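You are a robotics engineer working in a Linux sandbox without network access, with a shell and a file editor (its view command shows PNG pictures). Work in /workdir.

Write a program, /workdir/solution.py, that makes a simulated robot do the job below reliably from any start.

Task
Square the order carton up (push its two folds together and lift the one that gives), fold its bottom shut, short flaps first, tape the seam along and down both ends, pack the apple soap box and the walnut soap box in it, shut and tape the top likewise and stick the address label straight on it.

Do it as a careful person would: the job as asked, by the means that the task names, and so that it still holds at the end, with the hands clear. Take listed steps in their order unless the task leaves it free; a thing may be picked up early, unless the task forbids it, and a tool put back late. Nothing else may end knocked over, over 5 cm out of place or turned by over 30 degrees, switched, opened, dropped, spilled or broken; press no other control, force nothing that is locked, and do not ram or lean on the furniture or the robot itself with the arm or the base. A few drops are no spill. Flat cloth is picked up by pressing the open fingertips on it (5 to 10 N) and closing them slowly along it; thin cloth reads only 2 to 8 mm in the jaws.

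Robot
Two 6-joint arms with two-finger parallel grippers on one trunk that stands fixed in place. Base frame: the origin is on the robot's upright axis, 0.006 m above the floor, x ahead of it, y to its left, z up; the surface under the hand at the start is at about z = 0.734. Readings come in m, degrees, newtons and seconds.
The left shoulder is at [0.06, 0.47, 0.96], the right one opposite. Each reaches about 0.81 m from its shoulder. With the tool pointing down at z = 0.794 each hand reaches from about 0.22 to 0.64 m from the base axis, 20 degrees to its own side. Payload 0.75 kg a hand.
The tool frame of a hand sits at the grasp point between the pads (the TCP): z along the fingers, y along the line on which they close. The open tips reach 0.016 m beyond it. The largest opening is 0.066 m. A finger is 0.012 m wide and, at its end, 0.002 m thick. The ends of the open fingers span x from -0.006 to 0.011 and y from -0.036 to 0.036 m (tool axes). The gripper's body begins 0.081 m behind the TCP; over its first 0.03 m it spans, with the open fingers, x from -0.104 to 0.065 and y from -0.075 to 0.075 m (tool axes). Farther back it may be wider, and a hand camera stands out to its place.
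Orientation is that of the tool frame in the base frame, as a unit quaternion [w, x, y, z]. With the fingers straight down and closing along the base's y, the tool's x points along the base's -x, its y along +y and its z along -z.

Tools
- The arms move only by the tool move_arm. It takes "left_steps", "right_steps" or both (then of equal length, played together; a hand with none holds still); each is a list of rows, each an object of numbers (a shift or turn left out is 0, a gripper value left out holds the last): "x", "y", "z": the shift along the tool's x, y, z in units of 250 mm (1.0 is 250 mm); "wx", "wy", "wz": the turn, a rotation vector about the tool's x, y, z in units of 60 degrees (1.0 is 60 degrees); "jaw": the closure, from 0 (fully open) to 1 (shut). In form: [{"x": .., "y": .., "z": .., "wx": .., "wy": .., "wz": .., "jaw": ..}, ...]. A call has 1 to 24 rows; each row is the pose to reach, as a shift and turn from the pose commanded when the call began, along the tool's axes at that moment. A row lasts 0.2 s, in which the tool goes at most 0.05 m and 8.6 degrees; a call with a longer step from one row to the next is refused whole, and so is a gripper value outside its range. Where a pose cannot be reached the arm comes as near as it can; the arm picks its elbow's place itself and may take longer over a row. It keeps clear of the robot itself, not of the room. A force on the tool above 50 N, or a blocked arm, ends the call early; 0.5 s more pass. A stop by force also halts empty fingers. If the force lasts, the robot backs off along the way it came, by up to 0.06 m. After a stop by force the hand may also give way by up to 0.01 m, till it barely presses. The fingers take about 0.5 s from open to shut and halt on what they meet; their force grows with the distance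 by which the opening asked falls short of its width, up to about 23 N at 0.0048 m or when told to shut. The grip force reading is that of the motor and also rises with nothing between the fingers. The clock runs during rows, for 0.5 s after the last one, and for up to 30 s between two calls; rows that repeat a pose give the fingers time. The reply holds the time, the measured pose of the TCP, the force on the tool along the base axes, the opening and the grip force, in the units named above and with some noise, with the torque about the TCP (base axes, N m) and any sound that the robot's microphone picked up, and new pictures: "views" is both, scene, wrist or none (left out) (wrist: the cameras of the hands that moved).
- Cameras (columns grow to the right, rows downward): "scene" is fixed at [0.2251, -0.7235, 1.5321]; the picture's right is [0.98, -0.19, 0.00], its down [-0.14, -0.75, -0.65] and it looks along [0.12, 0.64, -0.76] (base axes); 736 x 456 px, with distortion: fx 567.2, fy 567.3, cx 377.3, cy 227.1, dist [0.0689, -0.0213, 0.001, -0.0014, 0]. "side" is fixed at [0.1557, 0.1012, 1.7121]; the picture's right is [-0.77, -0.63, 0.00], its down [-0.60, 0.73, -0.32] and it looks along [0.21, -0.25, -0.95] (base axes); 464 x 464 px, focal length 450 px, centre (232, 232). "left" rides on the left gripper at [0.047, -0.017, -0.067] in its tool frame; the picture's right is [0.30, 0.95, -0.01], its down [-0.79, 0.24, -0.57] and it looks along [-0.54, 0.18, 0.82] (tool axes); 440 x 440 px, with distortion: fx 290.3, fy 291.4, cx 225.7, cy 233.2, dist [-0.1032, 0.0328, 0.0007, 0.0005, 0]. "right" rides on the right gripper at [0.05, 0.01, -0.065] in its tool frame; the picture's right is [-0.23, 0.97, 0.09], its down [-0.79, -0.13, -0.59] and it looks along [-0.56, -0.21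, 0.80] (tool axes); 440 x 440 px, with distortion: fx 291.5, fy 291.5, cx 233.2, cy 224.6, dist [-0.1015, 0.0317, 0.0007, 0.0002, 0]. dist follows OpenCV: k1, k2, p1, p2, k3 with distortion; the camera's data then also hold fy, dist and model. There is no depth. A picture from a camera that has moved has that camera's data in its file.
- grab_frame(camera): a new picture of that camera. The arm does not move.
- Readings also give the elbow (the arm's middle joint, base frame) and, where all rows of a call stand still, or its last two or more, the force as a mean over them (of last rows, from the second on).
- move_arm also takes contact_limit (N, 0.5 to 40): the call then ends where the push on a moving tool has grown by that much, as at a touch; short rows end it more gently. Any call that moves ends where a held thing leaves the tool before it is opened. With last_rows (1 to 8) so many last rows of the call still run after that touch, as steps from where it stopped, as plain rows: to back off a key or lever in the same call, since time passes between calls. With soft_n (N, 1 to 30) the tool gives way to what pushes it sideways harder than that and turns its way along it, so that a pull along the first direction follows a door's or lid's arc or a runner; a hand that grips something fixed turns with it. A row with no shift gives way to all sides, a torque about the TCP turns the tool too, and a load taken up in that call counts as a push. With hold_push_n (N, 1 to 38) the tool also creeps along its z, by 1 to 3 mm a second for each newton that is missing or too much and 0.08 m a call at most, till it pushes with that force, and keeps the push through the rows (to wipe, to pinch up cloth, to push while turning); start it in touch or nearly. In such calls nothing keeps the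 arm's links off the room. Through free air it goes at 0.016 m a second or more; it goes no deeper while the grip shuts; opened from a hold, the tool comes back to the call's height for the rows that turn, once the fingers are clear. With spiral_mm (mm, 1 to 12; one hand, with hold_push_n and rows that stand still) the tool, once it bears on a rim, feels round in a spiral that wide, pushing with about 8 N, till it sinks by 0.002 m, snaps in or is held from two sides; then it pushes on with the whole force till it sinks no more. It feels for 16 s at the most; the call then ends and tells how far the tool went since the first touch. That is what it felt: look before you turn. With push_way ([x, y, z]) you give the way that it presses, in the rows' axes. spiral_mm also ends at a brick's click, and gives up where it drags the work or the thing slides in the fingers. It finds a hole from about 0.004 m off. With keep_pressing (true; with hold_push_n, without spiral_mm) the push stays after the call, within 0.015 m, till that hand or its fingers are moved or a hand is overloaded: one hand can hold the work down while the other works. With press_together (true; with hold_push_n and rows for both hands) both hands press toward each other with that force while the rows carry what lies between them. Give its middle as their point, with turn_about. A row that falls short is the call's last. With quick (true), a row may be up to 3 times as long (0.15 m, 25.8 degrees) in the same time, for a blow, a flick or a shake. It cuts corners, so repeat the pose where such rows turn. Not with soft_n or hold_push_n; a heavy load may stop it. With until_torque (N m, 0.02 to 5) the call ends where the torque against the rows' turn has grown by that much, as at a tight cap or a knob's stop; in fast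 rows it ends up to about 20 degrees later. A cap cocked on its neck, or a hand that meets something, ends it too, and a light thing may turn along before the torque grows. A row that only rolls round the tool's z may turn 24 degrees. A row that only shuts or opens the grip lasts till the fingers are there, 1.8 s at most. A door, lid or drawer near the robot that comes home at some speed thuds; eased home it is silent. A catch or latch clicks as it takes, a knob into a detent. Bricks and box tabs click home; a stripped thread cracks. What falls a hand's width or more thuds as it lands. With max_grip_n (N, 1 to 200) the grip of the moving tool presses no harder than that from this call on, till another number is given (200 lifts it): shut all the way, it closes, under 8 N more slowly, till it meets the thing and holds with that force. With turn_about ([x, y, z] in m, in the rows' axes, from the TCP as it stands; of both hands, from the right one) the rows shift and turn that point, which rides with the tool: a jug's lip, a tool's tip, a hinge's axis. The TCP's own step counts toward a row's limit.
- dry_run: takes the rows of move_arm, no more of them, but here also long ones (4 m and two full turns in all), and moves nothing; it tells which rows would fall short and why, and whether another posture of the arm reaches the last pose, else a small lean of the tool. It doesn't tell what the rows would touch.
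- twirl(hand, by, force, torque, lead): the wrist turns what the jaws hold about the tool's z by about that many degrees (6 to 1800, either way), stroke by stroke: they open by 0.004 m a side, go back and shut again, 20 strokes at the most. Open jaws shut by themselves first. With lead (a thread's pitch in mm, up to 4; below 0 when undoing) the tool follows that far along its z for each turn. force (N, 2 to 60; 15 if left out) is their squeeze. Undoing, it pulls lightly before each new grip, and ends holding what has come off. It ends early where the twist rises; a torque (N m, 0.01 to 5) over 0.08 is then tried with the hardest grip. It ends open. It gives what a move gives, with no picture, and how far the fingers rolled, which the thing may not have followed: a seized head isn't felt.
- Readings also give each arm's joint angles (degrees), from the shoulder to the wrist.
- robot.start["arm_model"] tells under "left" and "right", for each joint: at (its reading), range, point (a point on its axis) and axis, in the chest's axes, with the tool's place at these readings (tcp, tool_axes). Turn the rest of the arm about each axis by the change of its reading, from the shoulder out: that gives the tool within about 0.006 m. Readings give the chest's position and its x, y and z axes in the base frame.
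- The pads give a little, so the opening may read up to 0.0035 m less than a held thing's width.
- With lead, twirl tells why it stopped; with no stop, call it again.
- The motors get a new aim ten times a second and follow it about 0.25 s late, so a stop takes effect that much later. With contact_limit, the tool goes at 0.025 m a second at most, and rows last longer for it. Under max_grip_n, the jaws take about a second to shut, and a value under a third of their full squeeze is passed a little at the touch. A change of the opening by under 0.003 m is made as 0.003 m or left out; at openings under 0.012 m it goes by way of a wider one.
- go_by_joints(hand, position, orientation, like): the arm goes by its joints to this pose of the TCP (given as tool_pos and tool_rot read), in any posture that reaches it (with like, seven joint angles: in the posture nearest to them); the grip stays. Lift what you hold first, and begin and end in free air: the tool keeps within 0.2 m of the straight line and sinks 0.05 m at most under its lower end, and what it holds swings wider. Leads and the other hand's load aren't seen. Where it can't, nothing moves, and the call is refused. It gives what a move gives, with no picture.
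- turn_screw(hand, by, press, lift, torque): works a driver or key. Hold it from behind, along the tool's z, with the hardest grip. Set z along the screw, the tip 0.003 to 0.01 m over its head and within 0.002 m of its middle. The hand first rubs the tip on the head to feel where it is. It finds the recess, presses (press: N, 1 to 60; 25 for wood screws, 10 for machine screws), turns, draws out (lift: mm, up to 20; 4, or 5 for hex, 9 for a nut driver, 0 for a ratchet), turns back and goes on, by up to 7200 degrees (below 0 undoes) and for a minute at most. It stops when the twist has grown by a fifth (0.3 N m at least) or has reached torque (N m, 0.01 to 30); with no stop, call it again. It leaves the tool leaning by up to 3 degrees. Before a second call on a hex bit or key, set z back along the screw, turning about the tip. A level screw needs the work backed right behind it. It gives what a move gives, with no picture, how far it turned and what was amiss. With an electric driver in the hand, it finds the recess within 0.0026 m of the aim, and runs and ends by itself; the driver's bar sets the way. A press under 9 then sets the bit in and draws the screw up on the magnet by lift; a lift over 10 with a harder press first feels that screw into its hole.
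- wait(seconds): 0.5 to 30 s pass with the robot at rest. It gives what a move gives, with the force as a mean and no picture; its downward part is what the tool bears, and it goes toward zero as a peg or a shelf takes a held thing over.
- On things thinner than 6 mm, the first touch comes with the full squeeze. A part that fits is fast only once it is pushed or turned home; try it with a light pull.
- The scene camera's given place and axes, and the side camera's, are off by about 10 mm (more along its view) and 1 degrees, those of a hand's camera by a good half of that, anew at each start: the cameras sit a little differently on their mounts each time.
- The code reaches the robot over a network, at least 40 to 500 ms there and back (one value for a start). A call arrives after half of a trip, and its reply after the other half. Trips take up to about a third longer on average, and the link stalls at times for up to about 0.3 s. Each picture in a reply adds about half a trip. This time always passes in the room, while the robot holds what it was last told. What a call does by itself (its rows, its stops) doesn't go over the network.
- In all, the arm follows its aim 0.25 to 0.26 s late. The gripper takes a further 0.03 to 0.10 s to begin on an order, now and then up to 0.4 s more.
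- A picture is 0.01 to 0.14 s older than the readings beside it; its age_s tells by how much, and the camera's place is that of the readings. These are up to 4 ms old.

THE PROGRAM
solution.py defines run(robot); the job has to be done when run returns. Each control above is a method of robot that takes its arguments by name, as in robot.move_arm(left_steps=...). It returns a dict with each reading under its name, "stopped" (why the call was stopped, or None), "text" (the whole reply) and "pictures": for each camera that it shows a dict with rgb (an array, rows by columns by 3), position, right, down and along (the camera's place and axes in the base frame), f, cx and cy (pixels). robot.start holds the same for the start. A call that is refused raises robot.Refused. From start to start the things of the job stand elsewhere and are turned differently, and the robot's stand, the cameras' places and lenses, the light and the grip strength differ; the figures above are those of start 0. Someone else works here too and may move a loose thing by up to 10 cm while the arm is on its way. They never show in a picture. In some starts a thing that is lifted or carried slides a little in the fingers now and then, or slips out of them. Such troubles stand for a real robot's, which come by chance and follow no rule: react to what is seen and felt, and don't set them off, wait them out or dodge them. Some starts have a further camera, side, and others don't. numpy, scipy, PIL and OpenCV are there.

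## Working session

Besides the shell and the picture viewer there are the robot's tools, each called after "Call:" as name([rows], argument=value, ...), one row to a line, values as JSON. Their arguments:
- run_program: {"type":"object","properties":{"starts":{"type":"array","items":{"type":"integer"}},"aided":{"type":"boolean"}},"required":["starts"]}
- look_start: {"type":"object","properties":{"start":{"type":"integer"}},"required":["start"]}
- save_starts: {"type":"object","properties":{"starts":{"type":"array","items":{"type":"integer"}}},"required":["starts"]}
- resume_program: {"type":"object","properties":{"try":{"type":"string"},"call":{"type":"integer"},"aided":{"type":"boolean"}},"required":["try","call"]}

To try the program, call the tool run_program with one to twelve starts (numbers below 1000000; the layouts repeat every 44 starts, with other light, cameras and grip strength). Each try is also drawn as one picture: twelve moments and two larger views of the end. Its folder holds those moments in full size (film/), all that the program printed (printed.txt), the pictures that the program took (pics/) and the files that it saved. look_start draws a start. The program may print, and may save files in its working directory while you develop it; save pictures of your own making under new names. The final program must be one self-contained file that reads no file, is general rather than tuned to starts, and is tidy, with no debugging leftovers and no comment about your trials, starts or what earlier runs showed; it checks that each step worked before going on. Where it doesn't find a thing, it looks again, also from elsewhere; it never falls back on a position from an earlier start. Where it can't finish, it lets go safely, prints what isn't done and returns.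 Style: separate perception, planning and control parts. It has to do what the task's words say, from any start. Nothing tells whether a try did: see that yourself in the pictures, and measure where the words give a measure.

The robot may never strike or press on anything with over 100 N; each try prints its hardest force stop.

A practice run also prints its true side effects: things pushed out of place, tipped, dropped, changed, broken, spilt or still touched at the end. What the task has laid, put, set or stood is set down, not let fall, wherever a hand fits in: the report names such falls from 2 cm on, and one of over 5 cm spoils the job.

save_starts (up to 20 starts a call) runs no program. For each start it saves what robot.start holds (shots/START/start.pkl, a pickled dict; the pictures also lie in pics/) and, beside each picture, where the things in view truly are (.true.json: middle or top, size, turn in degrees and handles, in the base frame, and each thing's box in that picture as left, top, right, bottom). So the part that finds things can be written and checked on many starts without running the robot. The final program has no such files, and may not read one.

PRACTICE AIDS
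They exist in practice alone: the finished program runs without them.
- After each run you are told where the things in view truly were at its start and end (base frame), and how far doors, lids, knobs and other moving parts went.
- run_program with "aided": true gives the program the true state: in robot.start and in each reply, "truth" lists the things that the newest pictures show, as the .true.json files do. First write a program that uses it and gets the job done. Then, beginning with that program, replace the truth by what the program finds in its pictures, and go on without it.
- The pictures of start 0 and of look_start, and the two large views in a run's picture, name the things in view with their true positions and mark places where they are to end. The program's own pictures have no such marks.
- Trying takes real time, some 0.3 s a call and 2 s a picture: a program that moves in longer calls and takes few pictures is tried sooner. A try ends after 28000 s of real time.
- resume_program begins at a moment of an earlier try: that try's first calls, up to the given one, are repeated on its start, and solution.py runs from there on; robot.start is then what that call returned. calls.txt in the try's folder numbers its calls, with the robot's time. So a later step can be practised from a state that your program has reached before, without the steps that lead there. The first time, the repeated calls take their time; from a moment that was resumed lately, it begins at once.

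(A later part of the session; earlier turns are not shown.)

Call:
run_program(starts=[89,92,99,101,102,103,104,105], aided=true)

```text
start 89: the program ran to its end; ended at 967 s after 627 calls; force stops 0; side effects: none; picture: runs/099_start89/film.png
truly, at the start (base frame, m): order carton middle [0.388, -0.271, 0.732], turned -81.0 degrees; apple soap box middle [0.37, -0.017, 0.745], turned 113.0 degrees; order carton inside top [0.344, -0.278, 0.809], turned -81.0 degrees; walnut soap box middle [0.532, 0.147, 0.745], turned -14.0 degrees; address label middle [0.585, -0.018, 0.805], turned -75.0 degrees; order carton left wall middle [0.383, -0.237, 0.739], turned to 2.0 degrees (shut 90.0, open 0.0); order carton left top flap middle [0.467, -0.224, 0.739], turned to 0.0 degrees (shut 90.0, open 0.0); order carton front top flap middle [0.476, -0.258, 0.732], turned to 0.0 degrees (shut 90.0, open 0.0); order carton back wall middle [0.411, -0.419, 0.741], turned to 178.0 degrees (shut 90.0, open 0.0); order carton left bottom flap middle [0.299, -0.249, 0.739], turned to 0.0 degrees (shut 90.0, open 0.0); order carton front bottom flap middle [0.301, -0.285, 0.732], turned to 0.0 degrees (shut 90.0, open 0.0); order carton back top flap middle [0.499, -0.406, 0.741], turned to 0.0 degrees (shut 90.0, open 0.0); order carton back bottom flap middle [0.323, -0.433, 0.741], turned to 0.0 degrees (shut 90.0, open 0.0); order carton right wall middle [0.416, -0.454, 0.735], turned to 2.0 degrees (shut 90.0, open 0.0); order carton right top flap middle [0.5, -0.442, 0.735], turned to -0.0 degrees (shut 90.0, open 0.0); order carton right bottom flap middle [0.332, -0.467, 0.735], turned to -0.0 degrees (shut 90.0, open 0.0)
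truly, at the end (base frame, m): order carton middle [0.443, 0.005, 0.783], turned -73.0 degrees; apple soap box middle [0.364, 0.306, 0.745], turned 113.0 degrees; order carton inside top [0.37, -0.018, 0.738], turned -73.0 degrees; walnut soap box middle [0.564, 0.234, 0.745], turned 31.0 degrees; address label middle [0.585, -0.018, 0.805], turned -75.0 degrees; order carton left top flap middle [0.337, 0.085, 0.868], turned to 0.0 degrees (shut 90.0, open 0.0); order carton left wall middle [0.337, 0.085, 0.783], turned to 87.4 degrees (shut 90.0, open 0.0); order carton front top flap middle [0.443, 0.005, 0.872], turned to -0.3 degrees (shut 90.0, open 0.0); order carton left bottom flap middle [0.35, 0.05, 0.736], turned to 90.6 degrees (shut 90.0, open 0.0); red tape gun middle [0.521, -0.641, 0.759], turned 29.0 degrees; order carton back top flap middle [0.299, -0.047, 0.872], turned to 1.3 degrees (shut 90.0, open 0.0); order carton front bottom flap middle [0.407, -0.006, 0.732], turned to 90.3 degrees (shut 90.0, open 0.0); order carton back wall middle [0.299, -0.047, 0.783], turned to 92.6 degrees (shut 90.0, open 0.0)
truly, parts that move: order carton left wall turns from 90 (shut) to 0 (open) degrees: 2 at the start, 2 to 135 on the way, 87.4 at the end; order carton left top flap turns from 90 (shut) to 0 (open) degrees: 0 at the start, 0 to 0 on the way, 0 at the end; order carton front top flap turns from 90 (shut) to 0 (open) degrees: 0 at the start, -0.5 to 0.8 on the way, -0.3 at the end; order carton back wall turns from 90 (shut) to 0 (open) degrees: 178 at the start, 45 to 178 on the way, 92.6 at the end; order carton left bottom flap turns from 90 (shut) to 0 (open) degrees: 0 at the start, 0 to 156.7 on the way, 90.6 at the end; order carton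 front bottom flap turns from 90 (shut) to 0 (open) degrees: 0 at the start, 0 to 90.4 on the way, 90.3 at the end; order carton back top flap turns from 90 (shut) to 0 (open) degrees: 0 at the start, -0.3 to 2 on the way, 1.3 at the end; order carton back bottom flap turns from 90 (shut) to 0 (open) degrees: 0 at the start, 0 to 90.4 on the way, 90.3 at the end
step 7 Trouble('the apple is not to be seen')
step 7 Trouble('the apple is not to be seen')
step 7 Trouble('the apple is not to be seen')
step 7 Trouble('the apple is not to be seen')
step 7 Trouble('the apple is not to be seen')
FAILED in step 7 Trouble('the apple is not to be seen')
clock 966 calls 627 cpu 138 MB 323

start 92: the program ran to its end; ended at 1273 s after 716 calls; force stops 0; side effects: none; picture: runs/099_start92/film.png
truly, at the start (base frame, m): order carton middle [0.444, -0.098, 0.743], turned -96.0 degrees; apple soap box middle [0.364, 0.225, 0.756], turned -89.0 degrees; order carton inside top [0.399, -0.094, 0.82], turned -96.0 degrees; walnut soap box middle [0.363, 0.118, 0.756], turned -19.0 degrees; address label middle [0.542, 0.126, 0.816], turned -69.0 degrees; order carton back bottom flap middle [0.34, -0.238, 0.752], turned to 0.0 degrees (shut 90.0, open 0.0); order carton front bottom flap middle [0.355, -0.089, 0.743], turned to 0.0 degrees (shut 90.0, open 0.0); order carton left bottom flap middle [0.363, -0.054, 0.75], turned to 0.0 degrees (shut 90.0, open 0.0); order carton back wall middle [0.428, -0.247, 0.752], turned to 178.0 degrees (shut 90.0, open 0.0); label feeder middle [0.566, 0.135, 0.779], turned -69.0 degrees; order carton left wall middle [0.448, -0.063, 0.75], turned to 2.0 degrees (shut 90.0, open 0.0); order carton back top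 flap middle [0.516, -0.257, 0.752], turned to 0.0 degrees (shut 90.0, open 0.0); order carton front top flap middle [0.532, -0.108, 0.743], turned to 0.0 degrees (shut 90.0, open 0.0); order carton left top flap middle [0.532, -0.072, 0.75], turned to 0.0 degrees (shut 90.0, open 0.0)
truly, at the end (base frame, m): order carton middle [0.464, -0.044, 0.794], turned -40.0 degrees; address label middle [0.413, -0.101, 0.846], turned -131.0 degrees; red tape gun middle [0.492, -0.524, 0.77], turned -3.0 degrees
truly, parts that move: order carton back bottom flap turns from 90 (shut) to 0 (open) degrees: 0 at the start, 0 to 90.4 on the way, 90.1 at the end; order carton front bottom flap turns from 90 (shut) to 0 (open) degrees: 0 at the start, 0 to 90.4 on the way, 90.1 at the end; order carton left bottom flap turns from 90 (shut) to 0 (open) degrees: 0 at the start, 0 to 156.2 on the way, 89.8 at the end; order carton back wall turns from 90 (shut) to 0 (open) degrees: 178 at the start, 45 to 178 on the way, 92.5 at the end; order carton left wall turns from 90 (shut) to 0 (open) degrees: 2 at the start, 2 to 135 on the way, 87.5 at the end; order carton back top flap turns from 90 (shut) to 0 (open) degrees: 0 at the start, -1.2 to 90.4 on the way, 90.4 at the end; order carton front top flap turns from 90 (shut) to 0 (open) degrees: 0 at the start, -0.4 to 90.4 on the way, 90.3 at the end; order carton left top flap turns from 90 (shut) to 0 (open) degrees: 0 at the start, 0 to 155.5 on the way, 92.3 at the end
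clock 1272 calls 716 cpu 127 MB 300

start 99: the program ran to its end; ended at 1076 s after 666 calls; force stops 0; side effects: none; picture: runs/099_start99/film.png
truly, at the start (base frame, m): order carton middle [0.363, -0.004, 0.738], turned -84.0 degrees; apple soap box middle [0.301, 0.303, 0.751], turned -150.0 degrees; order carton inside top [0.319, -0.009, 0.814], turned -84.0 degrees; walnut soap box middle [0.36, 0.153, 0.751], turned -86.0 degrees; address label middle [0.46, 0.245, 0.811], turned -86.0 degrees; order carton left bottom flap middle [0.275, 0.022, 0.744], turned to 0.0 degrees (shut 90.0, open 0.0); order carton front bottom flap middle [0.275, -0.013, 0.738], turned to 0.0 degrees (shut 90.0, open 0.0); order carton left wall middle [0.36, 0.031, 0.744], turned to 2.0 degrees (shut 90.0, open 0.0); order carton back bottom flap middle [0.289, -0.162, 0.747], turned to 0.0 degrees (shut 90.0, open 0.0); order carton left top flap middle [0.444, 0.039, 0.744], turned to 0.0 degrees (shut 90.0, open 0.0); order carton back wall middle [0.378, -0.154, 0.747], turned to 178.0 degrees (shut 90.0, open 0.0); order carton front top flap middle [0.452, 0.004, 0.738], turned to 0.0 degrees (shut 90.0, open 0.0); order carton right bottom flap middle [0.297, -0.197, 0.74], turned to -0.0 degrees (shut 90.0, open 0.0); order carton right wall middle [0.381, -0.189, 0.74], turned to 2.0 degrees (shut 90.0, open 0.0); label feeder middle [0.486, 0.247, 0.773], turned -86.0 degrees; order carton back top flap middle [0.466, -0.145, 0.747], turned to 0.0 degrees (shut 90.0, open 0.0)
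truly, at the end (base frame, m): order carton middle [0.436, 0.005, 0.788], turned -72.0 degrees; apple soap box middle [0.393, -0.038, 0.757], turned 17.0 degrees; order carton inside top [0.363, -0.018, 0.744], turned -72.0 degrees; walnut soap box middle [0.391, 0.193, 0.751], turned -86.0 degrees; address label middle [0.46, 0.245, 0.811], turned -86.0 degrees; order carton left top flap middle [0.33, 0.085, 0.873], turned to -0.0 degrees (shut 90.0, open 0.0); order carton front top flap middle [0.436, 0.005, 0.877], turned to -0.1 degrees (shut 90.0, open 0.0); order carton left wall middle [0.33, 0.085, 0.788], turned to 87.4 degrees (shut 90.0, open 0.0); order carton back top flap middle [0.292, -0.047, 0.877], turned to 1.3 degrees (shut 90.0, open 0.0); label feeder middle [0.486, 0.247, 0.773], turned -86.0 degrees; order carton left bottom flap middle [0.343, 0.049, 0.742], turned to 90.4 degrees (shut 90.0, open 0.0); order carton back wall middle [0.291, -0.048, 0.788], turned to 92.6 degrees (shut 90.0, open 0.0); order carton right top flap middle [0.398, -0.128, 0.873], turned to 0.0 degrees (shut 90.0, open 0.0); order carton front bottom flap middle [0.399, -0.006, 0.738], turned to 90.3 degrees (shut 90.0, open 0.0); order carton back bottom flap middle [0.328, -0.036, 0.738], turned to 90.3 degrees (shut 90.0, open 0.0); red tape gun middle [0.451, -0.5, 0.765], turned -30.0 degrees
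truly, parts that move: order carton left bottom flap turns from 90 (shut) to 0 (open) degrees: 0 at the start, 0 to 156.7 on the way, 90.4 at the end; order carton front bottom flap turns from 90 (shut) to 0 (open) degrees: 0 at the start, 0 to 90.4 on the way, 90.3 at the end; order carton left wall turns from 90 (shut) to 0 (open) degrees: 2 at the start, 2 to 135 on the way, 87.4 at the end; order carton back bottom flap turns from 90 (shut) to 0 (open) degrees: 0 at the start, 0 to 90.4 on the way, 90.3 at the end; order carton left top flap turns from 90 (shut) to 0 (open) degrees: 0 at the start, 0 to 0 on the way, -0 at the end; order carton back wall turns from 90 (shut) to 0 (open) degrees: 178 at the start, 45 to 178 on the way, 92.6 at the end; order carton front top flap turns from 90 (shut) to 0 (open) degrees: 0 at the start, -1.4 to 5 on the way, -0.1 at the end; order carton right bottom flap turns from 90 (shut) to 0 (open) degrees: -0 at the start, -0 to 155.8 on the way, 90 at the end
step 0 Trouble('not to be found: gun')
step 1 Trouble('no way to move the walnut')
step 8 Trouble('no way to take the walnut')
step 8 Trouble('the walnut is not to be seen')
step 8 Trouble('the walnut is not to be seen')
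step 8 Trouble('the walnut is not to be seen')
step 8 Trouble('the walnut is not to be seen')
FAILED in step 8 Trouble('the walnut is not to be seen')
clock 1076 calls 666 cpu 181 MB 327

start 101: the program ran to its end; ended at 1265 s after 758 calls; force stops 0; side effects: none; picture: runs/099_start101/film.png
truly, at the start (base frame, m): order carton middle [0.421, -0.025, 0.745], turned -93.0 degrees; apple soap box middle [0.358, 0.151, 0.758], turned -104.0 degrees; order carton inside top [0.376, -0.022, 0.822], turned -93.0 degrees; walnut soap box middle [0.443, 0.287, 0.758], turned 45.0 degrees; address label middle [0.583, 0.276, 0.819], turned -97.0 degrees; order carton back bottom flap middle [0.324, -0.17, 0.754], turned to 0.0 degrees (shut 90.0, open 0.0); order carton front bottom flap middle [0.332, -0.02, 0.745], turned to 0.0 degrees (shut 90.0, open 0.0); order carton left bottom flap middle [0.338, 0.015, 0.752], turned to 0.0 degrees (shut 90.0, open 0.0); order carton back wall middle [0.413, -0.175, 0.754], turned to 178.0 degrees (shut 90.0, open 0.0); order carton left wall middle [0.423, 0.01, 0.752], turned to 2.0 degrees (shut 90.0, open 0.0); label feeder middle [0.609, 0.273, 0.781], turned -97.0 degrees; order carton back top flap middle [0.502, -0.179, 0.754], turned to 0.0 degrees (shut 90.0, open 0.0); order carton front top flap middle [0.509, -0.029, 0.745], turned to 0.0 degrees (shut 90.0, open 0.0); order carton left top flap middle [0.507, 0.006, 0.752], turned to 0.0 degrees (shut 90.0, open 0.0); red tape gun middle [0.52, -0.372, 0.772], turned -31.0 degrees
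truly, at the end (base frame, m): order carton middle [0.461, -0.042, 0.796], turned -40.0 degrees; address label middle [0.409, -0.097, 0.848], turned -132.0 degrees; red tape gun middle [0.518, -0.368, 0.772], turned -30.0 degrees
truly, parts that move: order carton back bottom flap turns from 90 (shut) to 0 (open) degrees: 0 at the start, 0 to 90.4 on the way, 90 at the end; order carton front bottom flap turns from 90 (shut) to 0 (open) degrees: 0 at the start, 0 to 90.4 on the way, 90.1 at the end; order carton left bottom flap turns from 90 (shut) to 0 (open) degrees: 0 at the start, 0 to 155.4 on the way, 89.8 at the end; order carton back wall turns from 90 (shut) to 0 (open) degrees: 178 at the start, 45 to 178 on the way, 92.6 at the end; order carton left wall turns from 90 (shut) to 0 (open) degrees: 2 at the start, 2 to 135 on the way, 87.4 at the end; order carton back top flap turns from 90 (shut) to 0 (open) degrees: 0 at the start, -1.6 to 90.5 on the way, 90.4 at the end; order carton front top flap turns from 90 (shut) to 0 (open) degrees: 0 at the start, -0.2 to 90.4 on the way, 90.4 at the end; order carton left top flap turns from 90 (shut) to 0 (open) degrees: 0 at the start, 0 to 155.8 on the way, 92.4 at the end
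step 8 Trouble('stopped in row 6 (left hand): the held thing left the tool; the commanded pose is now the m
clock 1265 calls 758 cpu 126 MB 301

start 102: the program ran to its end; ended at 1492 s after 765 calls; force stops 0; side effects: none; picture: runs/099_start102/film.png
truly, at the start (base frame, m): order carton middle [0.32, -0.17, 0.736], turned -76.0 degrees; apple soap box middle [0.3, 0.13, 0.749], turned -56.0 degrees; order carton inside top [0.276, -0.18, 0.813], turned -76.0 degrees; walnut soap box middle [0.396, 0.015, 0.749], turned -173.0 degrees; address label middle [0.553, -0.005, 0.809], turned -83.0 degrees; order carton back top flap middle [0.441, -0.294, 0.745], turned to 0.0 degrees (shut 90.0, open 0.0); order carton back wall middle [0.355, -0.315, 0.745], turned to 178.0 degrees (shut 90.0, open 0.0); order carton front top flap middle [0.406, -0.149, 0.736], turned to 0.0 degrees (shut 90.0, open 0.0); order carton left top flap middle [0.394, -0.115, 0.742], turned to 0.0 degrees (shut 90.0, open 0.0); order carton left wall middle [0.311, -0.135, 0.742], turned to 2.0 degrees (shut 90.0, open 0.0); order carton back bottom flap middle [0.269, -0.336, 0.745], turned to 0.0 degrees (shut 90.0, open 0.0); order carton front bottom flap middle [0.233, -0.191, 0.736], turned to 0.0 degrees (shut 90.0, open 0.0); order carton left bottom flap middle [0.229, -0.156, 0.742], turned to 0.0 degrees (shut 90.0, open 0.0); label feeder middle [0.578, -0.002, 0.772], turned -83.0 degrees; red tape gun middle [0.35, -0.534, 0.763], turned -40.0 degrees; carton leaflet middle [0.783, -0.31, 0.867], turned -92.0 degrees
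truly, at the end (base frame, m): order carton middle [0.442, -0.062, 0.786], turned -41.0 degrees; address label middle [0.391, -0.121, 0.839], turned -135.0 degrees; red tape gun middle [0.364, -0.533, 0.763], turned -40.0 degrees; order carton back wall middle [0.345, -0.181, 0.787], turned to 92.5 degrees (shut 90.0, open 0.0); order carton back top flap middle [0.37, -0.153, 0.837], turned to 90.4 degrees (shut 90.0, open 0.0)
truly, parts that move: order carton back top flap turns from 90 (shut) to 0 (open) degrees: 0 at the start, -1.7 to 90.4 on the way, 90.4 at the end; order carton back wall turns from 90 (shut) to 0 (open) degrees: 178 at the start, 45 to 178 on the way, 92.5 at the end; order carton front top flap turns from 90 (shut) to 0 (open) degrees: 0 at the start, -0.3 to 90.4 on the way, 90.4 at the end; order carton left top flap turns from 90 (shut) to 0 (open) degrees: 0 at the start, 0 to 155.1 on the way, 92.6 at the end; order carton left wall turns from 90 (shut) to 0 (open) degrees: 2 at the start, 2 to 135 on the way, 87.5 at the end; order carton back bottom flap turns from 90 (shut) to 0 (open) degrees: 0 at the start, 0 to 90.4 on the way, 90 at the end; order carton front bottom flap turns from 90 (shut) to 0 (open) degrees: 0 at the start, 0 to 90.4 on the way, 90 at the end; order carton left bottom flap turns from 90 (shut) to 0 (open) degrees: 0 at the start, 0 to 155.8 on the way, 89.9 at the end
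step 7 Trouble('stopped in row 9 (left hand): the held thing left the tool; the commanded pose is now the m
clock 1492 calls 765 cpu 131 MB 296

start 103: the program ran to its end; ended at 1598 s after 708 calls; force stops 0; side effects: none; picture: runs/099_start103/film.png
truly, at the start (base frame, m): order carton middle [0.42, -0.177, 0.749], turned -99.0 degrees; apple soap box middle [0.241, 0.066, 0.762], turned -174.0 degrees; order carton inside top [0.376, -0.17, 0.825], turned -99.0 degrees; walnut soap box middle [0.462, 0.033, 0.762], turned -177.0 degrees; address label middle [0.457, 0.184, 0.822], turned -95.0 degrees; order carton back wall middle [0.396, -0.325, 0.758], turned to 178.0 degrees (shut 90.0, open 0.0); label feeder middle [0.483, 0.182, 0.784], turned -95.0 degrees; order carton back top flap middle [0.484, -0.339, 0.758], turned to 0.0 degrees (shut 90.0, open 0.0); order carton left wall middle [0.426, -0.142, 0.755], turned to 2.0 degrees (shut 90.0, open 0.0); order carton right wall middle [0.391, -0.36, 0.751], turned to 2.0 degrees (shut 90.0, open 0.0); order carton back bottom flap middle [0.308, -0.311, 0.758], turned to 0.0 degrees (shut 90.0, open 0.0); order carton front top flap middle [0.508, -0.191, 0.749], turned to 0.0 degrees (shut 90.0, open 0.0); order carton left top flap middle [0.509, -0.156, 0.755], turned to 0.0 degrees (shut 90.0, open 0.0); order carton front bottom flap middle [0.332, -0.163, 0.749], turned to 0.0 degrees (shut 90.0, open 0.0); order carton right top flap middle [0.474, -0.373, 0.751], turned to -0.0 degrees (shut 90.0, open 0.0); order carton left bottom flap middle [0.342, -0.129, 0.755], turned to 0.0 degrees (shut 90.0, open 0.0)
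truly, at the end (base frame, m): order carton middle [0.449, -0.052, 0.799], turned -37.0 degrees; address label middle [0.401, -0.108, 0.852], turned -130.0 degrees; red tape gun middle [0.408, -0.547, 0.776], turned 23.0 degrees; label feeder middle [0.483, 0.182, 0.784], turned -95.0 degrees
truly, parts that move: order carton back wall turns from 90 (shut) to 0 (open) degrees: 178 at the start, 45 to 178 on the way, 92.5 at the end; order carton back top flap turns from 90 (shut) to 0 (open) degrees: 0 at the start, -0.5 to 90.4 on the way, 90.4 at the end; order carton left wall turns from 90 (shut) to 0 (open) degrees: 2 at the start, 2 to 135 on the way, 87.5 at the end; order carton right wall turns from 90 (shut) to 0 (open) degrees: 2 at the start, 2 to 135 on the way, 87.5 at the end; order carton back bottom flap turns from 90 (shut) to 0 (open) degrees: 0 at the start, 0 to 90.5 on the way, 90.1 at the end; order carton front top flap turns from 90 (shut) to 0 (open) degrees: 0 at the start, -1.1 to 90.4 on the way, 90.4 at the end; order carton left top flap turns from 90 (shut) to 0 (open) degrees: 0 at the start, 0 to 155.5 on the way, 93.4 at the end; order carton front bottom flap turns from 90 (shut) to 0 (open) degrees: 0 at the start, 0 to 90.4 on the way, 90 at the end
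clock 1598 calls 708 cpu 126 MB 309

start 104: the program ran to its end; ended at 772 s after 325 calls; force stops 0; side effects: none; picture: runs/099_start104/film.png
truly, at the start (base frame, m): order carton middle [0.352, -0.201, 0.735], turned -92.0 degrees; apple soap box middle [0.32, 0.165, 0.748], turned -146.0 degrees; order carton inside top [0.308, -0.2, 0.811], turned -92.0 degrees; walnut soap box middle [0.348, -0.006, 0.748], turned 31.0 degrees; address label middle [0.535, 0.058, 0.808], turned -100.0 degrees; order carton left wall middle [0.353, -0.166, 0.741], turned to 2.0 degrees (shut 90.0, open 0.0); order carton back wall middle [0.347, -0.351, 0.744], turned to 178.0 degrees (shut 90.0, open 0.0); order carton front bottom flap middle [0.263, -0.198, 0.735], turned to 0.0 degrees (shut 90.0, open 0.0); order carton left bottom flap middle [0.269, -0.163, 0.741], turned to 0.0 degrees (shut 90.0, open 0.0); order carton front top flap middle [0.441, -0.204, 0.735], turned to 0.0 degrees (shut 90.0, open 0.0); order carton left top flap middle [0.438, -0.169, 0.741], turned to 0.0 degrees (shut 90.0, open 0.0); order carton back bottom flap middle [0.258, -0.348, 0.744], turned to 0.0 degrees (shut 90.0, open 0.0); order carton back top flap middle [0.436, -0.354, 0.744], turned to 0.0 degrees (shut 90.0, open 0.0); order carton right wall middle [0.346, -0.386, 0.737], turned to 2.0 degrees (shut 90.0, open 0.0); order carton right bottom flap middle [0.261, -0.383, 0.737], turned to -0.0 degrees (shut 90.0, open 0.0); label feeder middle [0.561, 0.054, 0.77], turned -100.0 degrees
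truly, at the end (base frame, m): order carton middle [0.29, -0.086, 0.859], turned -70.0 degrees; apple soap box middle [0.319, 0.308, 0.748], turned -146.0 degrees; order carton inside top [0.362, -0.059, 0.904], turned -70.0 degrees; walnut soap box middle [0.481, 0.349, 0.748], turned -58.0 degrees; address label middle [0.535, 0.058, 0.808], turned -100.0 degrees; order carton back bottom flap middle [0.432, -0.025, 0.948], turned to 0.0 degrees (shut 90.0, open 0.0); order carton front bottom flap middle [0.29, -0.086, 0.948], turned to 0.0 degrees (shut 90.0, open 0.0); order carton right bottom flap middle [0.4, -0.16, 0.944], turned to -0.0 degrees (shut 90.0, open 0.0); order carton left bottom flap middle [0.322, 0.049, 0.944], turned to 0.0 degrees (shut 90.0, open 0.0); order carton back wall middle [0.432, -0.025, 0.859], turned to 87.2 degrees (shut 90.0, open 0.0); order carton right wall middle [0.4, -0.16, 0.859], turned to 92.8 degrees (shut 90.0, open 0.0); order carton left wall middle [0.322, 0.049, 0.859], turned to 92.8 degrees (shut 90.0, open 0.0); order carton right top flap middle [0.4, -0.16, 0.774], turned to -0.0 degrees (shut 90.0, open 0.0); order carton back top flap middle [0.432, -0.025, 0.771], turned to 0.2 degrees (shut 90.0, open 0.0); order carton front top flap middle [0.291, -0.086, 0.771], turned to 0.1 degrees (shut 90.0, open 0.0); order carton left top flap middle [0.322, 0.049, 0.774], turned to 0.0 degrees (shut 90.0, open 0.0)
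truly, parts that move: order carton left wall turns from 90 (shut) to 0 (open) degrees: 2 at the start, 2 to 135 on the way, 92.8 at the end; order carton back wall turns from 90 (shut) to 0 (open) degrees: 178 at the start, 45 to 178 on the way, 87.2 at the end; order carton front bottom flap turns from 90 (shut) to 0 (open) degrees: 0 at the start, 0 to 0 on the way, 0 at the end; order carton left bottom flap turns from 90 (shut) to 0 (open) degrees: 0 at the start, 0 to 0 on the way, 0 at the end; order carton front top flap turns from 90 (shut) to 0 (open) degrees: 0 at the start, 0 to 0.1 on the way, 0.1 at the end; order carton left top flap turns from 90 (shut) to 0 (open) degrees: 0 at the start, 0 to 0 on the way, 0 at the end; order carton back bottom flap turns from 90 (shut) to 0 (open) degrees: 0 at the start, 0 to 0 on the way, 0 at the end; order carton back top flap turns from 90 (shut) to 0 (open) degrees: 0 at the start, 0 to 0.2 on the way, 0.2 at the end
step 3 Trouble('the carton is not to be seen')
step 3 Trouble('the carton is not to be seen')
step 3 Trouble('the carton is not to be seen')
step 3 Trouble('the carton is not to be seen')
step 3 Trouble('the carton is not to be seen')
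FAILED in step 3 Trouble('the carton is not to be seen')
clock 772 calls 325 cpu 353 MB 310

start 105: the program ran to its end; ended at 240 s after 132 calls; force stops 0; side effects: none; picture: runs/099_start105/film.png
truly, at the start (base frame, m): order carton middle [0.428, -0.178, 0.739], turned -93.0 degrees; apple soap box middle [0.444, -0.005, 0.752], turned -174.0 degrees; order carton inside top [0.383, -0.176, 0.815], turned -93.0 degrees; walnut soap box middle [0.404, 0.181, 0.752], turned -25.0 degrees; address label middle [0.583, 0.079, 0.812], turned -94.0 degrees; order carton left bottom flap middle [0.344, -0.139, 0.745], turned to 0.0 degrees (shut 90.0, open 0.0); order carton front bottom flap middle [0.339, -0.174, 0.739], turned to 0.0 degrees (shut 90.0, open 0.0); order carton left wall middle [0.429, -0.143, 0.745], turned to 2.0 degrees (shut 90.0, open 0.0); order carton back bottom flap middle [0.332, -0.324, 0.748], turned to 0.0 degrees (shut 90.0, open 0.0); order carton right bottom flap middle [0.335, -0.359, 0.741], turned to -0.0 degrees (shut 90.0, open 0.0); order carton left top flap middle [0.514, -0.147, 0.745], turned to 0.0 degrees (shut 90.0, open 0.0); order carton back wall middle [0.421, -0.328, 0.748], turned to 178.0 degrees (shut 90.0, open 0.0); order carton front top flap middle [0.517, -0.182, 0.739], turned to 0.0 degrees (shut 90.0, open 0.0); order carton right wall middle [0.42, -0.363, 0.741], turned to 2.0 degrees (shut 90.0, open 0.0); label feeder middle [0.609, 0.077, 0.774], turned -94.0 degrees
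truly, at the end (base frame, m): order carton middle [0.428, -0.178, 0.739], turned -93.0 degrees; apple soap box middle [0.444, -0.005, 0.752], turned -174.0 degrees; order carton inside top [0.383, -0.176, 0.815], turned -93.0 degrees; walnut soap box middle [0.406, 0.31, 0.752], turned -25.0 degrees; address label middle [0.583, 0.079, 0.812], turned -94.0 degrees; order carton left wall middle [0.429, -0.143, 0.745], turned to 2.0 degrees (shut 90.0, open 0.0); order carton left top flap middle [0.514, -0.147, 0.745], turned to 0.0 degrees (shut 90.0, open 0.0); order carton left bottom flap middle [0.344, -0.139, 0.745], turned to 0.0 degrees (shut 90.0, open 0.0); label feeder middle [0.609, 0.077, 0.774], turned -94.0 degrees; order carton front top flap middle [0.517, -0.182, 0.739], turned to 0.0 degrees (shut 90.0, open 0.0); order carton front bottom flap middle [0.339, -0.174, 0.739], turned to 0.0 degrees (shut 90.0, open 0.0); order carton back wall middle [0.421, -0.328, 0.748], turned to 178.0 degrees (shut 90.0, open 0.0); order carton back top flap middle [0.51, -0.332, 0.748], turned to 0.0 degrees (shut 90.0, open 0.0); order carton back bottom flap middle [0.332, -0.324, 0.748], turned to 0.0 degrees (shut 90.0, open 0.0); order carton right wall middle [0.42, -0.363, 0.741], turned to 2.0 degrees (shut 90.0, open 0.0); order carton right top flap middle [0.505, -0.367, 0.741], turned to -0.0 degrees (shut 90.0, open 0.0)
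truly, parts that move: order carton left bottom flap turns from 90 (shut) to 0 (open) degrees: 0 at the start, 0 to 0 on the way, 0 at the end; order carton front bottom flap turns from 90 (shut) to 0 (open) degrees: 0 at the start, 0 to 0 on the way, 0 at the end; order carton left wall turns from 90 (shut) to 0 (open) degrees: 2 at the start, 2 to 2 on the way, 2 at the end; order carton back bottom flap turns from 90 (shut) to 0 (open) degrees: 0 at the start, 0 to 0 on the way, 0 at the end; order carton right bottom flap turns from 90 (shut) to 0 (open) degrees: -0 at the start, -0 to -0 on the way, -0 at the end; order carton left top flap turns from 90 (shut) to 0 (open) degrees: 0 at the start, 0 to 0 on the way, 0 at the end; order carton back wall turns from 90 (shut) to 0 (open) degrees: 178 at the start, 178 to 178 on the way, 178 at the end; order carton front top flap turns from 90 (shut) to 0 (open) degrees: 0 at the start, 0 to 0 on the way, 0 at the end
step 1 Trouble('a pose is out of reach')
step 1 Trouble('a pose is out of reach')
step 1 Trouble('a pose is out of reach')
step 1 Trouble('a pose is out of reach')
step 1 Trouble('a pose is out of reach')
FAILED in step 1 Trouble('a pose is out of reach')
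clock 240 calls 132 cpu 36 MB 303
```

```bash
cd /workdir; grep -E "apple|=====|TROUBLE" runs/099_start89/dbg.txt | cut -c1-220 | head -40; grep -h " tape " runs/099*/dbg.txt | grep -v ==== | cut -c1-80
```

```text
0 0s ===== 0 find the things
58 129s   see apple {'x': 0.367, 'y': -0.015, 'yaw': -66.9, 'table': 0.735} agr [(0.68, 96), (0.79, 68), (0.47, 9), (0.81, 68), (0.0, 0)] res 0.74 err [-3.  2.  5.] 0.1
80 182s ===== 1 make room
103 235s move the apple {'hand': 'left', 'side': -1, 'lean': 20, 'height': 0.008, 'tilt': 0, 'turn': 0, 'along': 0} 1.066
107 240s   see apple {'x': 0.368, 'y': -0.017, 'yaw': -67.1, 'table': 0.733} agr [(0.67, 89), (0.67, 15), (0.77, 66)] res 0.62 err [-2.  0.  3.] -0.1
121 258s   see apple {'x': 0.361, 'y': 0.305, 'yaw': -66.5, 'table': 0.733} agr [(0.69, 96), (0.62, 58), (0.35, 68)] res 0.64 err [-3. -1.  3.] 0.5
123 263s ===== 2 square the carton up
153 318s ===== 3 stand it bottom up
171 358s ===== 4 fold the bottom's short flaps
199 400s ===== 5 shut and tape the bottom
353 668s ===== 6 turn the carton over
398 756s ===== 7 pack the apple soap box
400 763s take the apple {'end': 180} 0.274
404 768s   see apple {'x': 0.36, 'y': 0.307, 'yaw': -66.8, 'table': 0.733} agr [(0.07, 79), (0.61, 26), (0.67, 36)] res 0.30 err [-4.  1.  3.] 0.2
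404 768s   see apple {'x': 0.36, 'y': 0.307, 'yaw': -66.8, 'table': 0.733} agr [(0.07, 79), (0.61, 26), (0.67, 36)] res 0.30 err [-4.  1.  3.] 0.2
408 773s   see apple {'x': 0.361, 'y': 0.307, 'yaw': -66.6, 'table': 0.733} agr [(0.94, 52), (0.06, 96), (0.6, 96)] res 0.64 err [-3.  1.  3.] 0.4
412 775s   see apple {'x': 0.361, 'y': 0.307, 'yaw': -66.6, 'table': 0.733} agr [(0.96, 52), (0.06, 96), (0.61, 96)] res 0.63 err [-3.  1.  3.] 0.4
416 778s   see apple {'x': 0.361, 'y': 0.306, 'yaw': -66.6, 'table': 0.733} agr [(0.92, 52), (0.05, 96), (0.6, 96)] res 0.62 err [-3.  0.  3.] 0.4
420 781s TROUBLE Trouble('the apple is not to be seen') ['pack', 'take', 'reach', 'track']
439 797s   see apple {'x': 0.361, 'y': 0.327, 'yaw': -67.6, 'table': 0.733} agr [(0.11, 96), (0.0, 0)] res 0.00 err [-3. 21.  3.] -0.6
439 797s   see apple {'x': 0.331, 'y': 0.437, 'yaw': 1.3, 'table': 0.733} agr [(0.44, 68), (0.0, 0)] res 0.00 err [-33. 131.   3.] 68.3
443 801s   see apple {'x': 0.361, 'y': 0.307, 'yaw': -66.6, 'table': 0.733} agr [(0.94, 52), (0.05, 96), (0.58, 96)] res 0.62 err [-3.  1.  3.] 0.4
447 804s   see apple {'x': 0.361, 'y': 0.307, 'yaw': -66.5, 'table': 0.733} agr [(0.96, 52), (0.06, 96), (0.61, 96)] res 0.60 err [-3.  1.  3.] 0.5
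449 809s take the apple {'end': 180} 0.242
453 812s   see apple {'x': 0.36, 'y': 0.307, 'yaw': -66.4, 'table': 0.733} agr [(0.07, 81), (0.59, 28), (0.67, 36)] res 0.30 err [-4.  1.  3.] 0.6
453 812s   see apple {'x': 0.36, 'y': 0.307, 'yaw': -66.4, 'table': 0.733} agr [(0.07, 81), (0.59, 28), (0.67, 36)] res 0.30 err [-4.  1.  3.] 0.6
457 818s   see apple {'x': 0.361, 'y': 0.307, 'yaw': -66.6, 'table': 0.733} agr [(0.96, 52), (0.05, 96), (0.61, 96)] res 0.62 err [-3.  1.  3.] 0.4
461 821s   see apple {'x': 0.36, 'y': 0.307, 'yaw': -66.7, 'table': 0.733} agr [(0.91, 52), (0.05, 96), (0.58, 96)] res 0.60 err [-4.  1.  3.] 0.3
465 825s   see apple {'x': 0.361, 'y': 0.307, 'yaw': -66.6, 'table': 0.733} agr [(0.98, 52), (0.06, 96), (0.59, 96)] res 0.61 err [-3.  1.  3.] 0.4
469 827s TROUBLE Trouble('the apple is not to be seen') ['pack', 'take', 'reach', 'track']
488 844s   see apple {'x': 0.363, 'y': 0.321, 'yaw': -71.5, 'table': 0.733} agr [(0.12, 82), (0.0, 0)] res 0.00 err [-1. 15.  3.] -4.5
488 844s   see apple {'x': 0.334, 'y': 0.426, 'yaw': 3.8, 'table': 0.733} agr [(0.53, 26), (0.0, 2)] res 0.00 err [-30. 120.   3.] 70.8
492 848s   see apple {'x': 0.361, 'y': 0.306, 'yaw': -66.6, 'table': 0.733} agr [(0.94, 52), (0.05, 96), (0.61, 96)] res 0.61 err [-3.  0.  3.] 0.4
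496 851s   see apple {'x': 0.361, 'y': 0.307, 'yaw': -66.6, 'table': 0.733} agr [(0.94, 52), (0.06, 96), (0.62, 96)] res 0.61 err [-3.  1.  3.] 0.4
500 854s   see apple {'x': 0.361, 'y': 0.307, 'yaw': -66.6, 'table': 0.733} agr [(0.93, 52), (0.06, 96), (0.64, 96)] res 0.63 err [-3.  1.  3.] 0.4
502 858s take the apple {'end': 180} 0.243
506 862s   see apple {'x': 0.36, 'y': 0.307, 'yaw': -66.1, 'table': 0.733} agr [(0.08, 79), (0.55, 26), (0.63, 35)] res 0.30 err [-4.  1.  3.] 0.9
506 862s   see apple {'x': 0.36, 'y': 0.307, 'yaw': -66.1, 'table': 0.733} agr [(0.08, 79), (0.55, 26), (0.63, 35)] res 0.30 err [-4.  1.  3.] 0.9
510 867s   see apple {'x': 0.361, 'y': 0.306, 'yaw': -66.6, 'table': 0.733} agr [(0.97, 52), (0.06, 96), (0.61, 96)] res 0.61 err [-3.  0.  3.] 0.4
514 870s   see apple {'x': 0.361, 'y': 0.307, 'yaw': -66.6, 'table': 0.733} agr [(0.97, 52), (0.06, 96), (0.6, 96)] res 0.64 err [-3.  1.  3.] 0.4
344 581s   tape left [-0.018 -0.181 -0.62 ]
348 591s   tape right [ 0.04  -0.12  -0.432]
673 1113s   tape left [ 0.028 -0.143 -0.592]
678 1125s   tape right [ 0.068 -0.092 -0.423]
352 713s   tape left [ 0.018 -0.12  -0.641]
356 725s   tape right [ 0.003 -0.174 -0.445]
684 1324s   tape left [-0.003 -0.155 -0.635]
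688 1335s   tape right [ 0.052 -0.122 -0.487]
360 824s   tape left [-0.019 -0.161 -0.52 ]
364 836s   tape right [ 0.091 -0.05  -0.29 ]
629 1416s   tape left [ 0.    -0.152 -0.524]
633 1428s   tape right [ 0.057 -0.1   -0.344]
347 650s   tape left [ 0.052 -0.168 -0.45 ]
351 662s   tape right [ 0.033 -0.16  -0.319]
361 653s   tape left [ 0.042 -0.116 -0.892]
365 664s   tape right [ 0.051 -0.067 -0.429]
650 1129s   tape left [ 0.041 -0.132 -0.862]
655 1142s   tape right [ 0.037 -0.137 -0.704]
398 744s   tape left [ 0.019 -0.133 -0.597]
402 754s   tape right [ 0.02  -0.129 -0.477]
```

```bash
cd /workdir && grep -A22 "===== 3" runs/099_start104/dbg.txt | cut -c1-260; echo; grep -A32 "===== 1" runs/099_start105/dbg.txt | cut -c1-240
```

```text
171 329s ===== 3 stand it bottom up
171 329s turn the carton {'styles': {'left': (180, 9, 9), 'right': (0, -9, -9)}, 'height': 0.21, 'turn': 90, 'higher': 0} 1.641
178 348s   see carton {'x': 0.345, 'y': -0.229, 'yaw': -93.3, 'table': 0.734, 'corner': 85.8, 'flap0': -5.7, 'flap1': -0.4, 'flap2': -0.1, 'flap3': 2.3} agr [(0.12, 85), (0.77, 211), (0.64, 34), (0.59, 34)] res 0.52 err [-7.  6.  1.] -0.3
183 357s   spread -0.0
184 358s   spread -0.001
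186 367s   spread 0.0
187 370s   spread 0.0
192 372s   see carton {'x': 0.359, 'y': -0.052, 'yaw': 111.2, 'table': 0.734, 'corner': 91.7, 'flap0': -1.3, 'flap1': 0.7, 'flap2': 1.4, 'flap3': 1.0} agr [(0.02, 137), (0.67, 213), (0.51, 39), (0.16, 28)] res 0.54 err [-2.  4.  0.] 1.2
192 372s   see carton {'x': 0.357, 'y': -0.052, 'yaw': 110.2, 'table': 0.734, 'corner': 92.4, 'flap0': 0.1, 'flap1': 1.0, 'flap2': -0.6, 'flap3': 0.4} agr [(0.03, 136), (0.69, 212), (0.67, 34), (0.27, 29)] res 0.54 err [-4.  5.  0.] 0.2
198 392s   see carton {'x': 0.355, 'y': -0.051, 'yaw': 109.4, 'table': 0.734, 'corner': 92.1, 'flap0': -1.2, 'flap1': 3.3, 'flap2': 0.4, 'flap3': 18.6} agr [(0.49, 235), (0.07, 312), (0.68, 132)] res 0.63 err [-6.  7.  0.] -0.6
202 401s   see carton {'x': 0.357, 'y': -0.052, 'yaw': 109.8, 'table': 0.734, 'corner': 92.9, 'flap0': -0.2, 'flap1': 0.3, 'flap2': -0.2, 'flap3': 15.7} agr [(0.65, 233), (0.05, 340), (0.67, 134)] res 0.65 err [-4.  4.  0.] -0.2
206 420s   see carton {'x': 0.356, 'y': -0.052, 'yaw': 109.7, 'table': 0.734, 'corner': 93.5, 'flap0': -0.4, 'flap1': 2.5, 'flap2': -0.4, 'flap3': -0.0} agr [(0.61, 258), (0.01, 349), (0.66, 137)] res 0.66 err [-5.  4.  0.] -0.3
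210 439s TROUBLE Trouble('the carton is not to be seen') ['stand_up', 'turn_carton', 'track']
212 439s   >>  lw=93 ('order ca', [0.29, -0.086, 0.859], -70.0, 90)
217 446s   see carton {'x': 0.359, 'y': -0.054, 'yaw': 109.9, 'table': 0.734, 'corner': 93.6, 'flap0': -0.2, 'flap1': -0.9, 'flap2': -0.7, 'flap3': 22.9} agr [(0.07, 274), (0.61, 232)] res 0.78 err [-2.  2.  0.] -0.1
217 446s   see carton {'x': 0.359, 'y': -0.052, 'yaw': 109.8, 'table': 0.734, 'corner': 92.0, 'flap0': -0.1, 'flap1': 2.1, 'flap2': -0.6, 'flap3': 0.1} agr [(0.02, 256), (0.73, 212)] res 0.78 err [-3.  5.  0.] -0.2
221 457s   see carton {'x': 0.356, 'y': -0.051, 'yaw': 109.7, 'table': 0.734, 'corner': 92.9, 'flap0': -0.1, 'flap1': 0.5, 'flap2': -0.4, 'flap3': -0.6} agr [(0.63, 281), (0.01, 314), (0.63, 135)] res 0.67 err [-5.  5.  0.] -0.3
225 466s   see carton {'x': 0.357, 'y': -0.05, 'yaw': 109.8, 'table': 0.734, 'corner': 92.9, 'flap0': -0.0, 'flap1': 4.0, 'flap2': -0.7, 'flap3': -1.0} agr [(0.58, 235), (0.02, 357), (0.74, 92)] res 0.60 err [-4.  6.  0.] -0.2
229 486s   see carton {'x': 0.356, 'y': -0.053, 'yaw': 109.8, 'table': 0.734, 'corner': 92.7, 'flap0': -0.5, 'flap1': 3.2, 'flap2': -0.4, 'flap3': 19.6} agr [(0.54, 224), (0.06, 334), (0.67, 115)] res 0.64 err [-5.  4.  0.] -0.2
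233 505s TROUBLE Trouble('the carton is not to be seen') ['recover', 'track']
235 505s   >>  lw=93 ('order ca', [0.29, -0.086, 0.859], -70.0, 90)
240 512s   see carton {'x': 0.359, 'y': -0.054, 'yaw': 109.9, 'table': 0.734, 'corner': 93.6, 'flap0': -0.2, 'flap1': -0.9, 'flap2': -0.7, 'flap3': 23.0} agr [(0.07, 272), (0.62, 232)] res 0.78 err [-1.  2.  0.] -0.1
240 512s   see carton {'x': 0.359, 'y': -0.053, 'yaw': 109.8, 'table': 0.734, 'corner': 92.4, 'flap0': -0.2, 'flap1': 1.7, 'flap2': -0.6, 'flap3': 0.0} agr [(0.02, 259), (0.72, 212)] res 0.77 err [-2.  4.  0.] -0.2

57 132s ===== 1 make room
57 132s plan [np.float64(2.633939972295833), np.float64(2.6920197524191893)] [ 0.423 -0.161] -92.411
57 132s move the walnut {'hand': 'left', 'side': 1, 'lean': 0, 'height': 0.008, 'tilt': 0, 'turn': 0, 'along': 0} 0.677
61 148s   see walnut {'x': 0.399, 'y': 0.181, 'yaw': -25.1, 'table': 0.737} agr [(0.65, 76), (0.0, 0), (0.49, 52)] res 0.69 err [-5. -0.  0.] -0.1
71 162s    l [0.402 0.311 0.768] err [2. 1. 1.] 1deg F [0.4, -0.4, 3.5] gap 0.054
76 165s   see walnut {'x': 0.4, 'y': 0.311, 'yaw': -24.8, 'table': 0.737} agr [(0.65, 80), (0.0, 0), (0.53, 52)] res 0.77 err [-6.  1.  0.] 0.2
76 165s move the apple {'hand': 'left', 'side': 1, 'lean': 20, 'height': 0.008, 'tilt': 0, 'turn': 0, 'along': 0} 2.039
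80 170s   see apple {'x': 0.439, 'y': -0.004, 'yaw': 5.1, 'table': 0.737} agr [(0.66, 51), (0.96, 6), (0.22, 58)] res 0.79 err [-5.  1.  0.] -0.9
80 170s   see apple {'x': 0.439, 'y': -0.004, 'yaw': 5.1, 'table': 0.737} agr [(0.66, 51), (0.96, 6), (0.22, 58)] res 0.79 err [-5.  1.  0.] -0.9
86 181s   see apple {'x': 0.439, 'y': -0.003, 'yaw': 6.2, 'table': 0.737} agr [(0.99, 52), (0.57, 80), (0.78, 68)] res 0.81 err [-5.  2.  0.] 0.2
88 190s ! short [np.float64(1.1238059045535926)]
88 190s TROUBLE Trouble('a pose is out of reach') ['make_room', 'tidy', 'shift', 'reach', 'start', 'play', 'follow', 'send']
90 190s   >>   ('order ca', [0.428, -0.178, 0.739], -93.0, 0)
91 191s ! short [np.float64(1.0437068926926085), np.float64(0.8015927476017102)]
91 191s TROUBLE Trouble('a pose is out of reach') ['recover', 'let_go', 'withdraw', 'play', 'follow', 'send']
93 191s   >>   ('order ca', [0.428, -0.178, 0.739], -93.0, 0)
94 192s ! short [np.float64(1.050688209700586), np.float64(0.7958701389094144)]
94 192s TROUBLE Trouble('a pose is out of reach') ['recover', 'let_go', 'withdraw', 'play', 'follow', 'send']
96 192s   >>   ('order ca', [0.428, -0.178, 0.739], -93.0, 0)
104 207s   see carton {'x': 0.422, 'y': -0.177, 'yaw': -92.4, 'table': 0.737} agr [(0.84, 255), (0.88, 256)] res 1.00 err [-6.  1.  0.] 0.6
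106 207s   see apple {'x': 0.44, 'y': -0.004, 'yaw': 6.3, 'table': 0.737} agr [(0.71, 96), (0.92, 68)] res 0.83 err [-4.  1.  0.] 0.3
108 207s   see gun {'x': 0.427, 'y': -0.551, 'yaw': -26.9, 'table': 0.737} agr [(0.73, 92), (0.78, 180)] res 0.75 err [-8.  3.  0.] 1.1
110 207s   see feeder {'x': 0.603, 'y': 0.076, 'yaw': -94.1, 'table': 0.737} agr [(0.73, 168), (0.84, 123)] res 1.00 err [-6. -1.  1.] -0.1
112 207s   see walnut {'x': 0.401, 'y': 0.308, 'yaw': -24.4, 'table': 0.737} agr [(0.79, 96), (0.7, 27)] res 0.79 err [-5. -2.  0.] 0.6
112 207s move the apple {'hand': 'left', 'side': 1, 'lean': 20, 'height': 0.008, 'tilt': 0, 'turn': 0, 'along': 0} 2.239
116 217s   see apple {'x': 0.439, 'y': -0.005, 'yaw': 6.6, 'table': 0.737} agr [(0.53, 59), (0.96, 6), (0.35, 55)] res 0.79 err [-5. -0.  0.] 0.6
116 217s   see apple {'x': 0.439, 'y': -0.005, 'yaw': 6.6, 'table': 0.737} agr [(0.53, 59), (0.96, 6), (0.35, 55)] res 0.79 err [-5. -0.  0.] 0.6
122 228s   see apple {'x': 0.439, 'y': -0.003, 'yaw': 6.2, 'table': 0.737} agr [(0.91, 52), (0.67, 83), (0.81, 68)] res 0.83 err [-5.  2.  0.] 0.2
126 238s ! short [np.float64(1.1240980368851943)]
126 238s TROUBLE Trouble('a pose is out of reach') ['recover', 'tidy', 'shift', 'reach', 'start', 'true_up', 'follow', 'send']
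128 238s   >>   ('order ca', [0.428, -0.178, 0.739], -93.0, 0)
129 239s ! short [np.float64(1.1152653920243758), np.float64(0.9337426789794127)]
129 239s TROUBLE Trouble('a pose is out of reach') ['recover', 'let_go', 'withdraw', 'play', 'follow', 'send']
```

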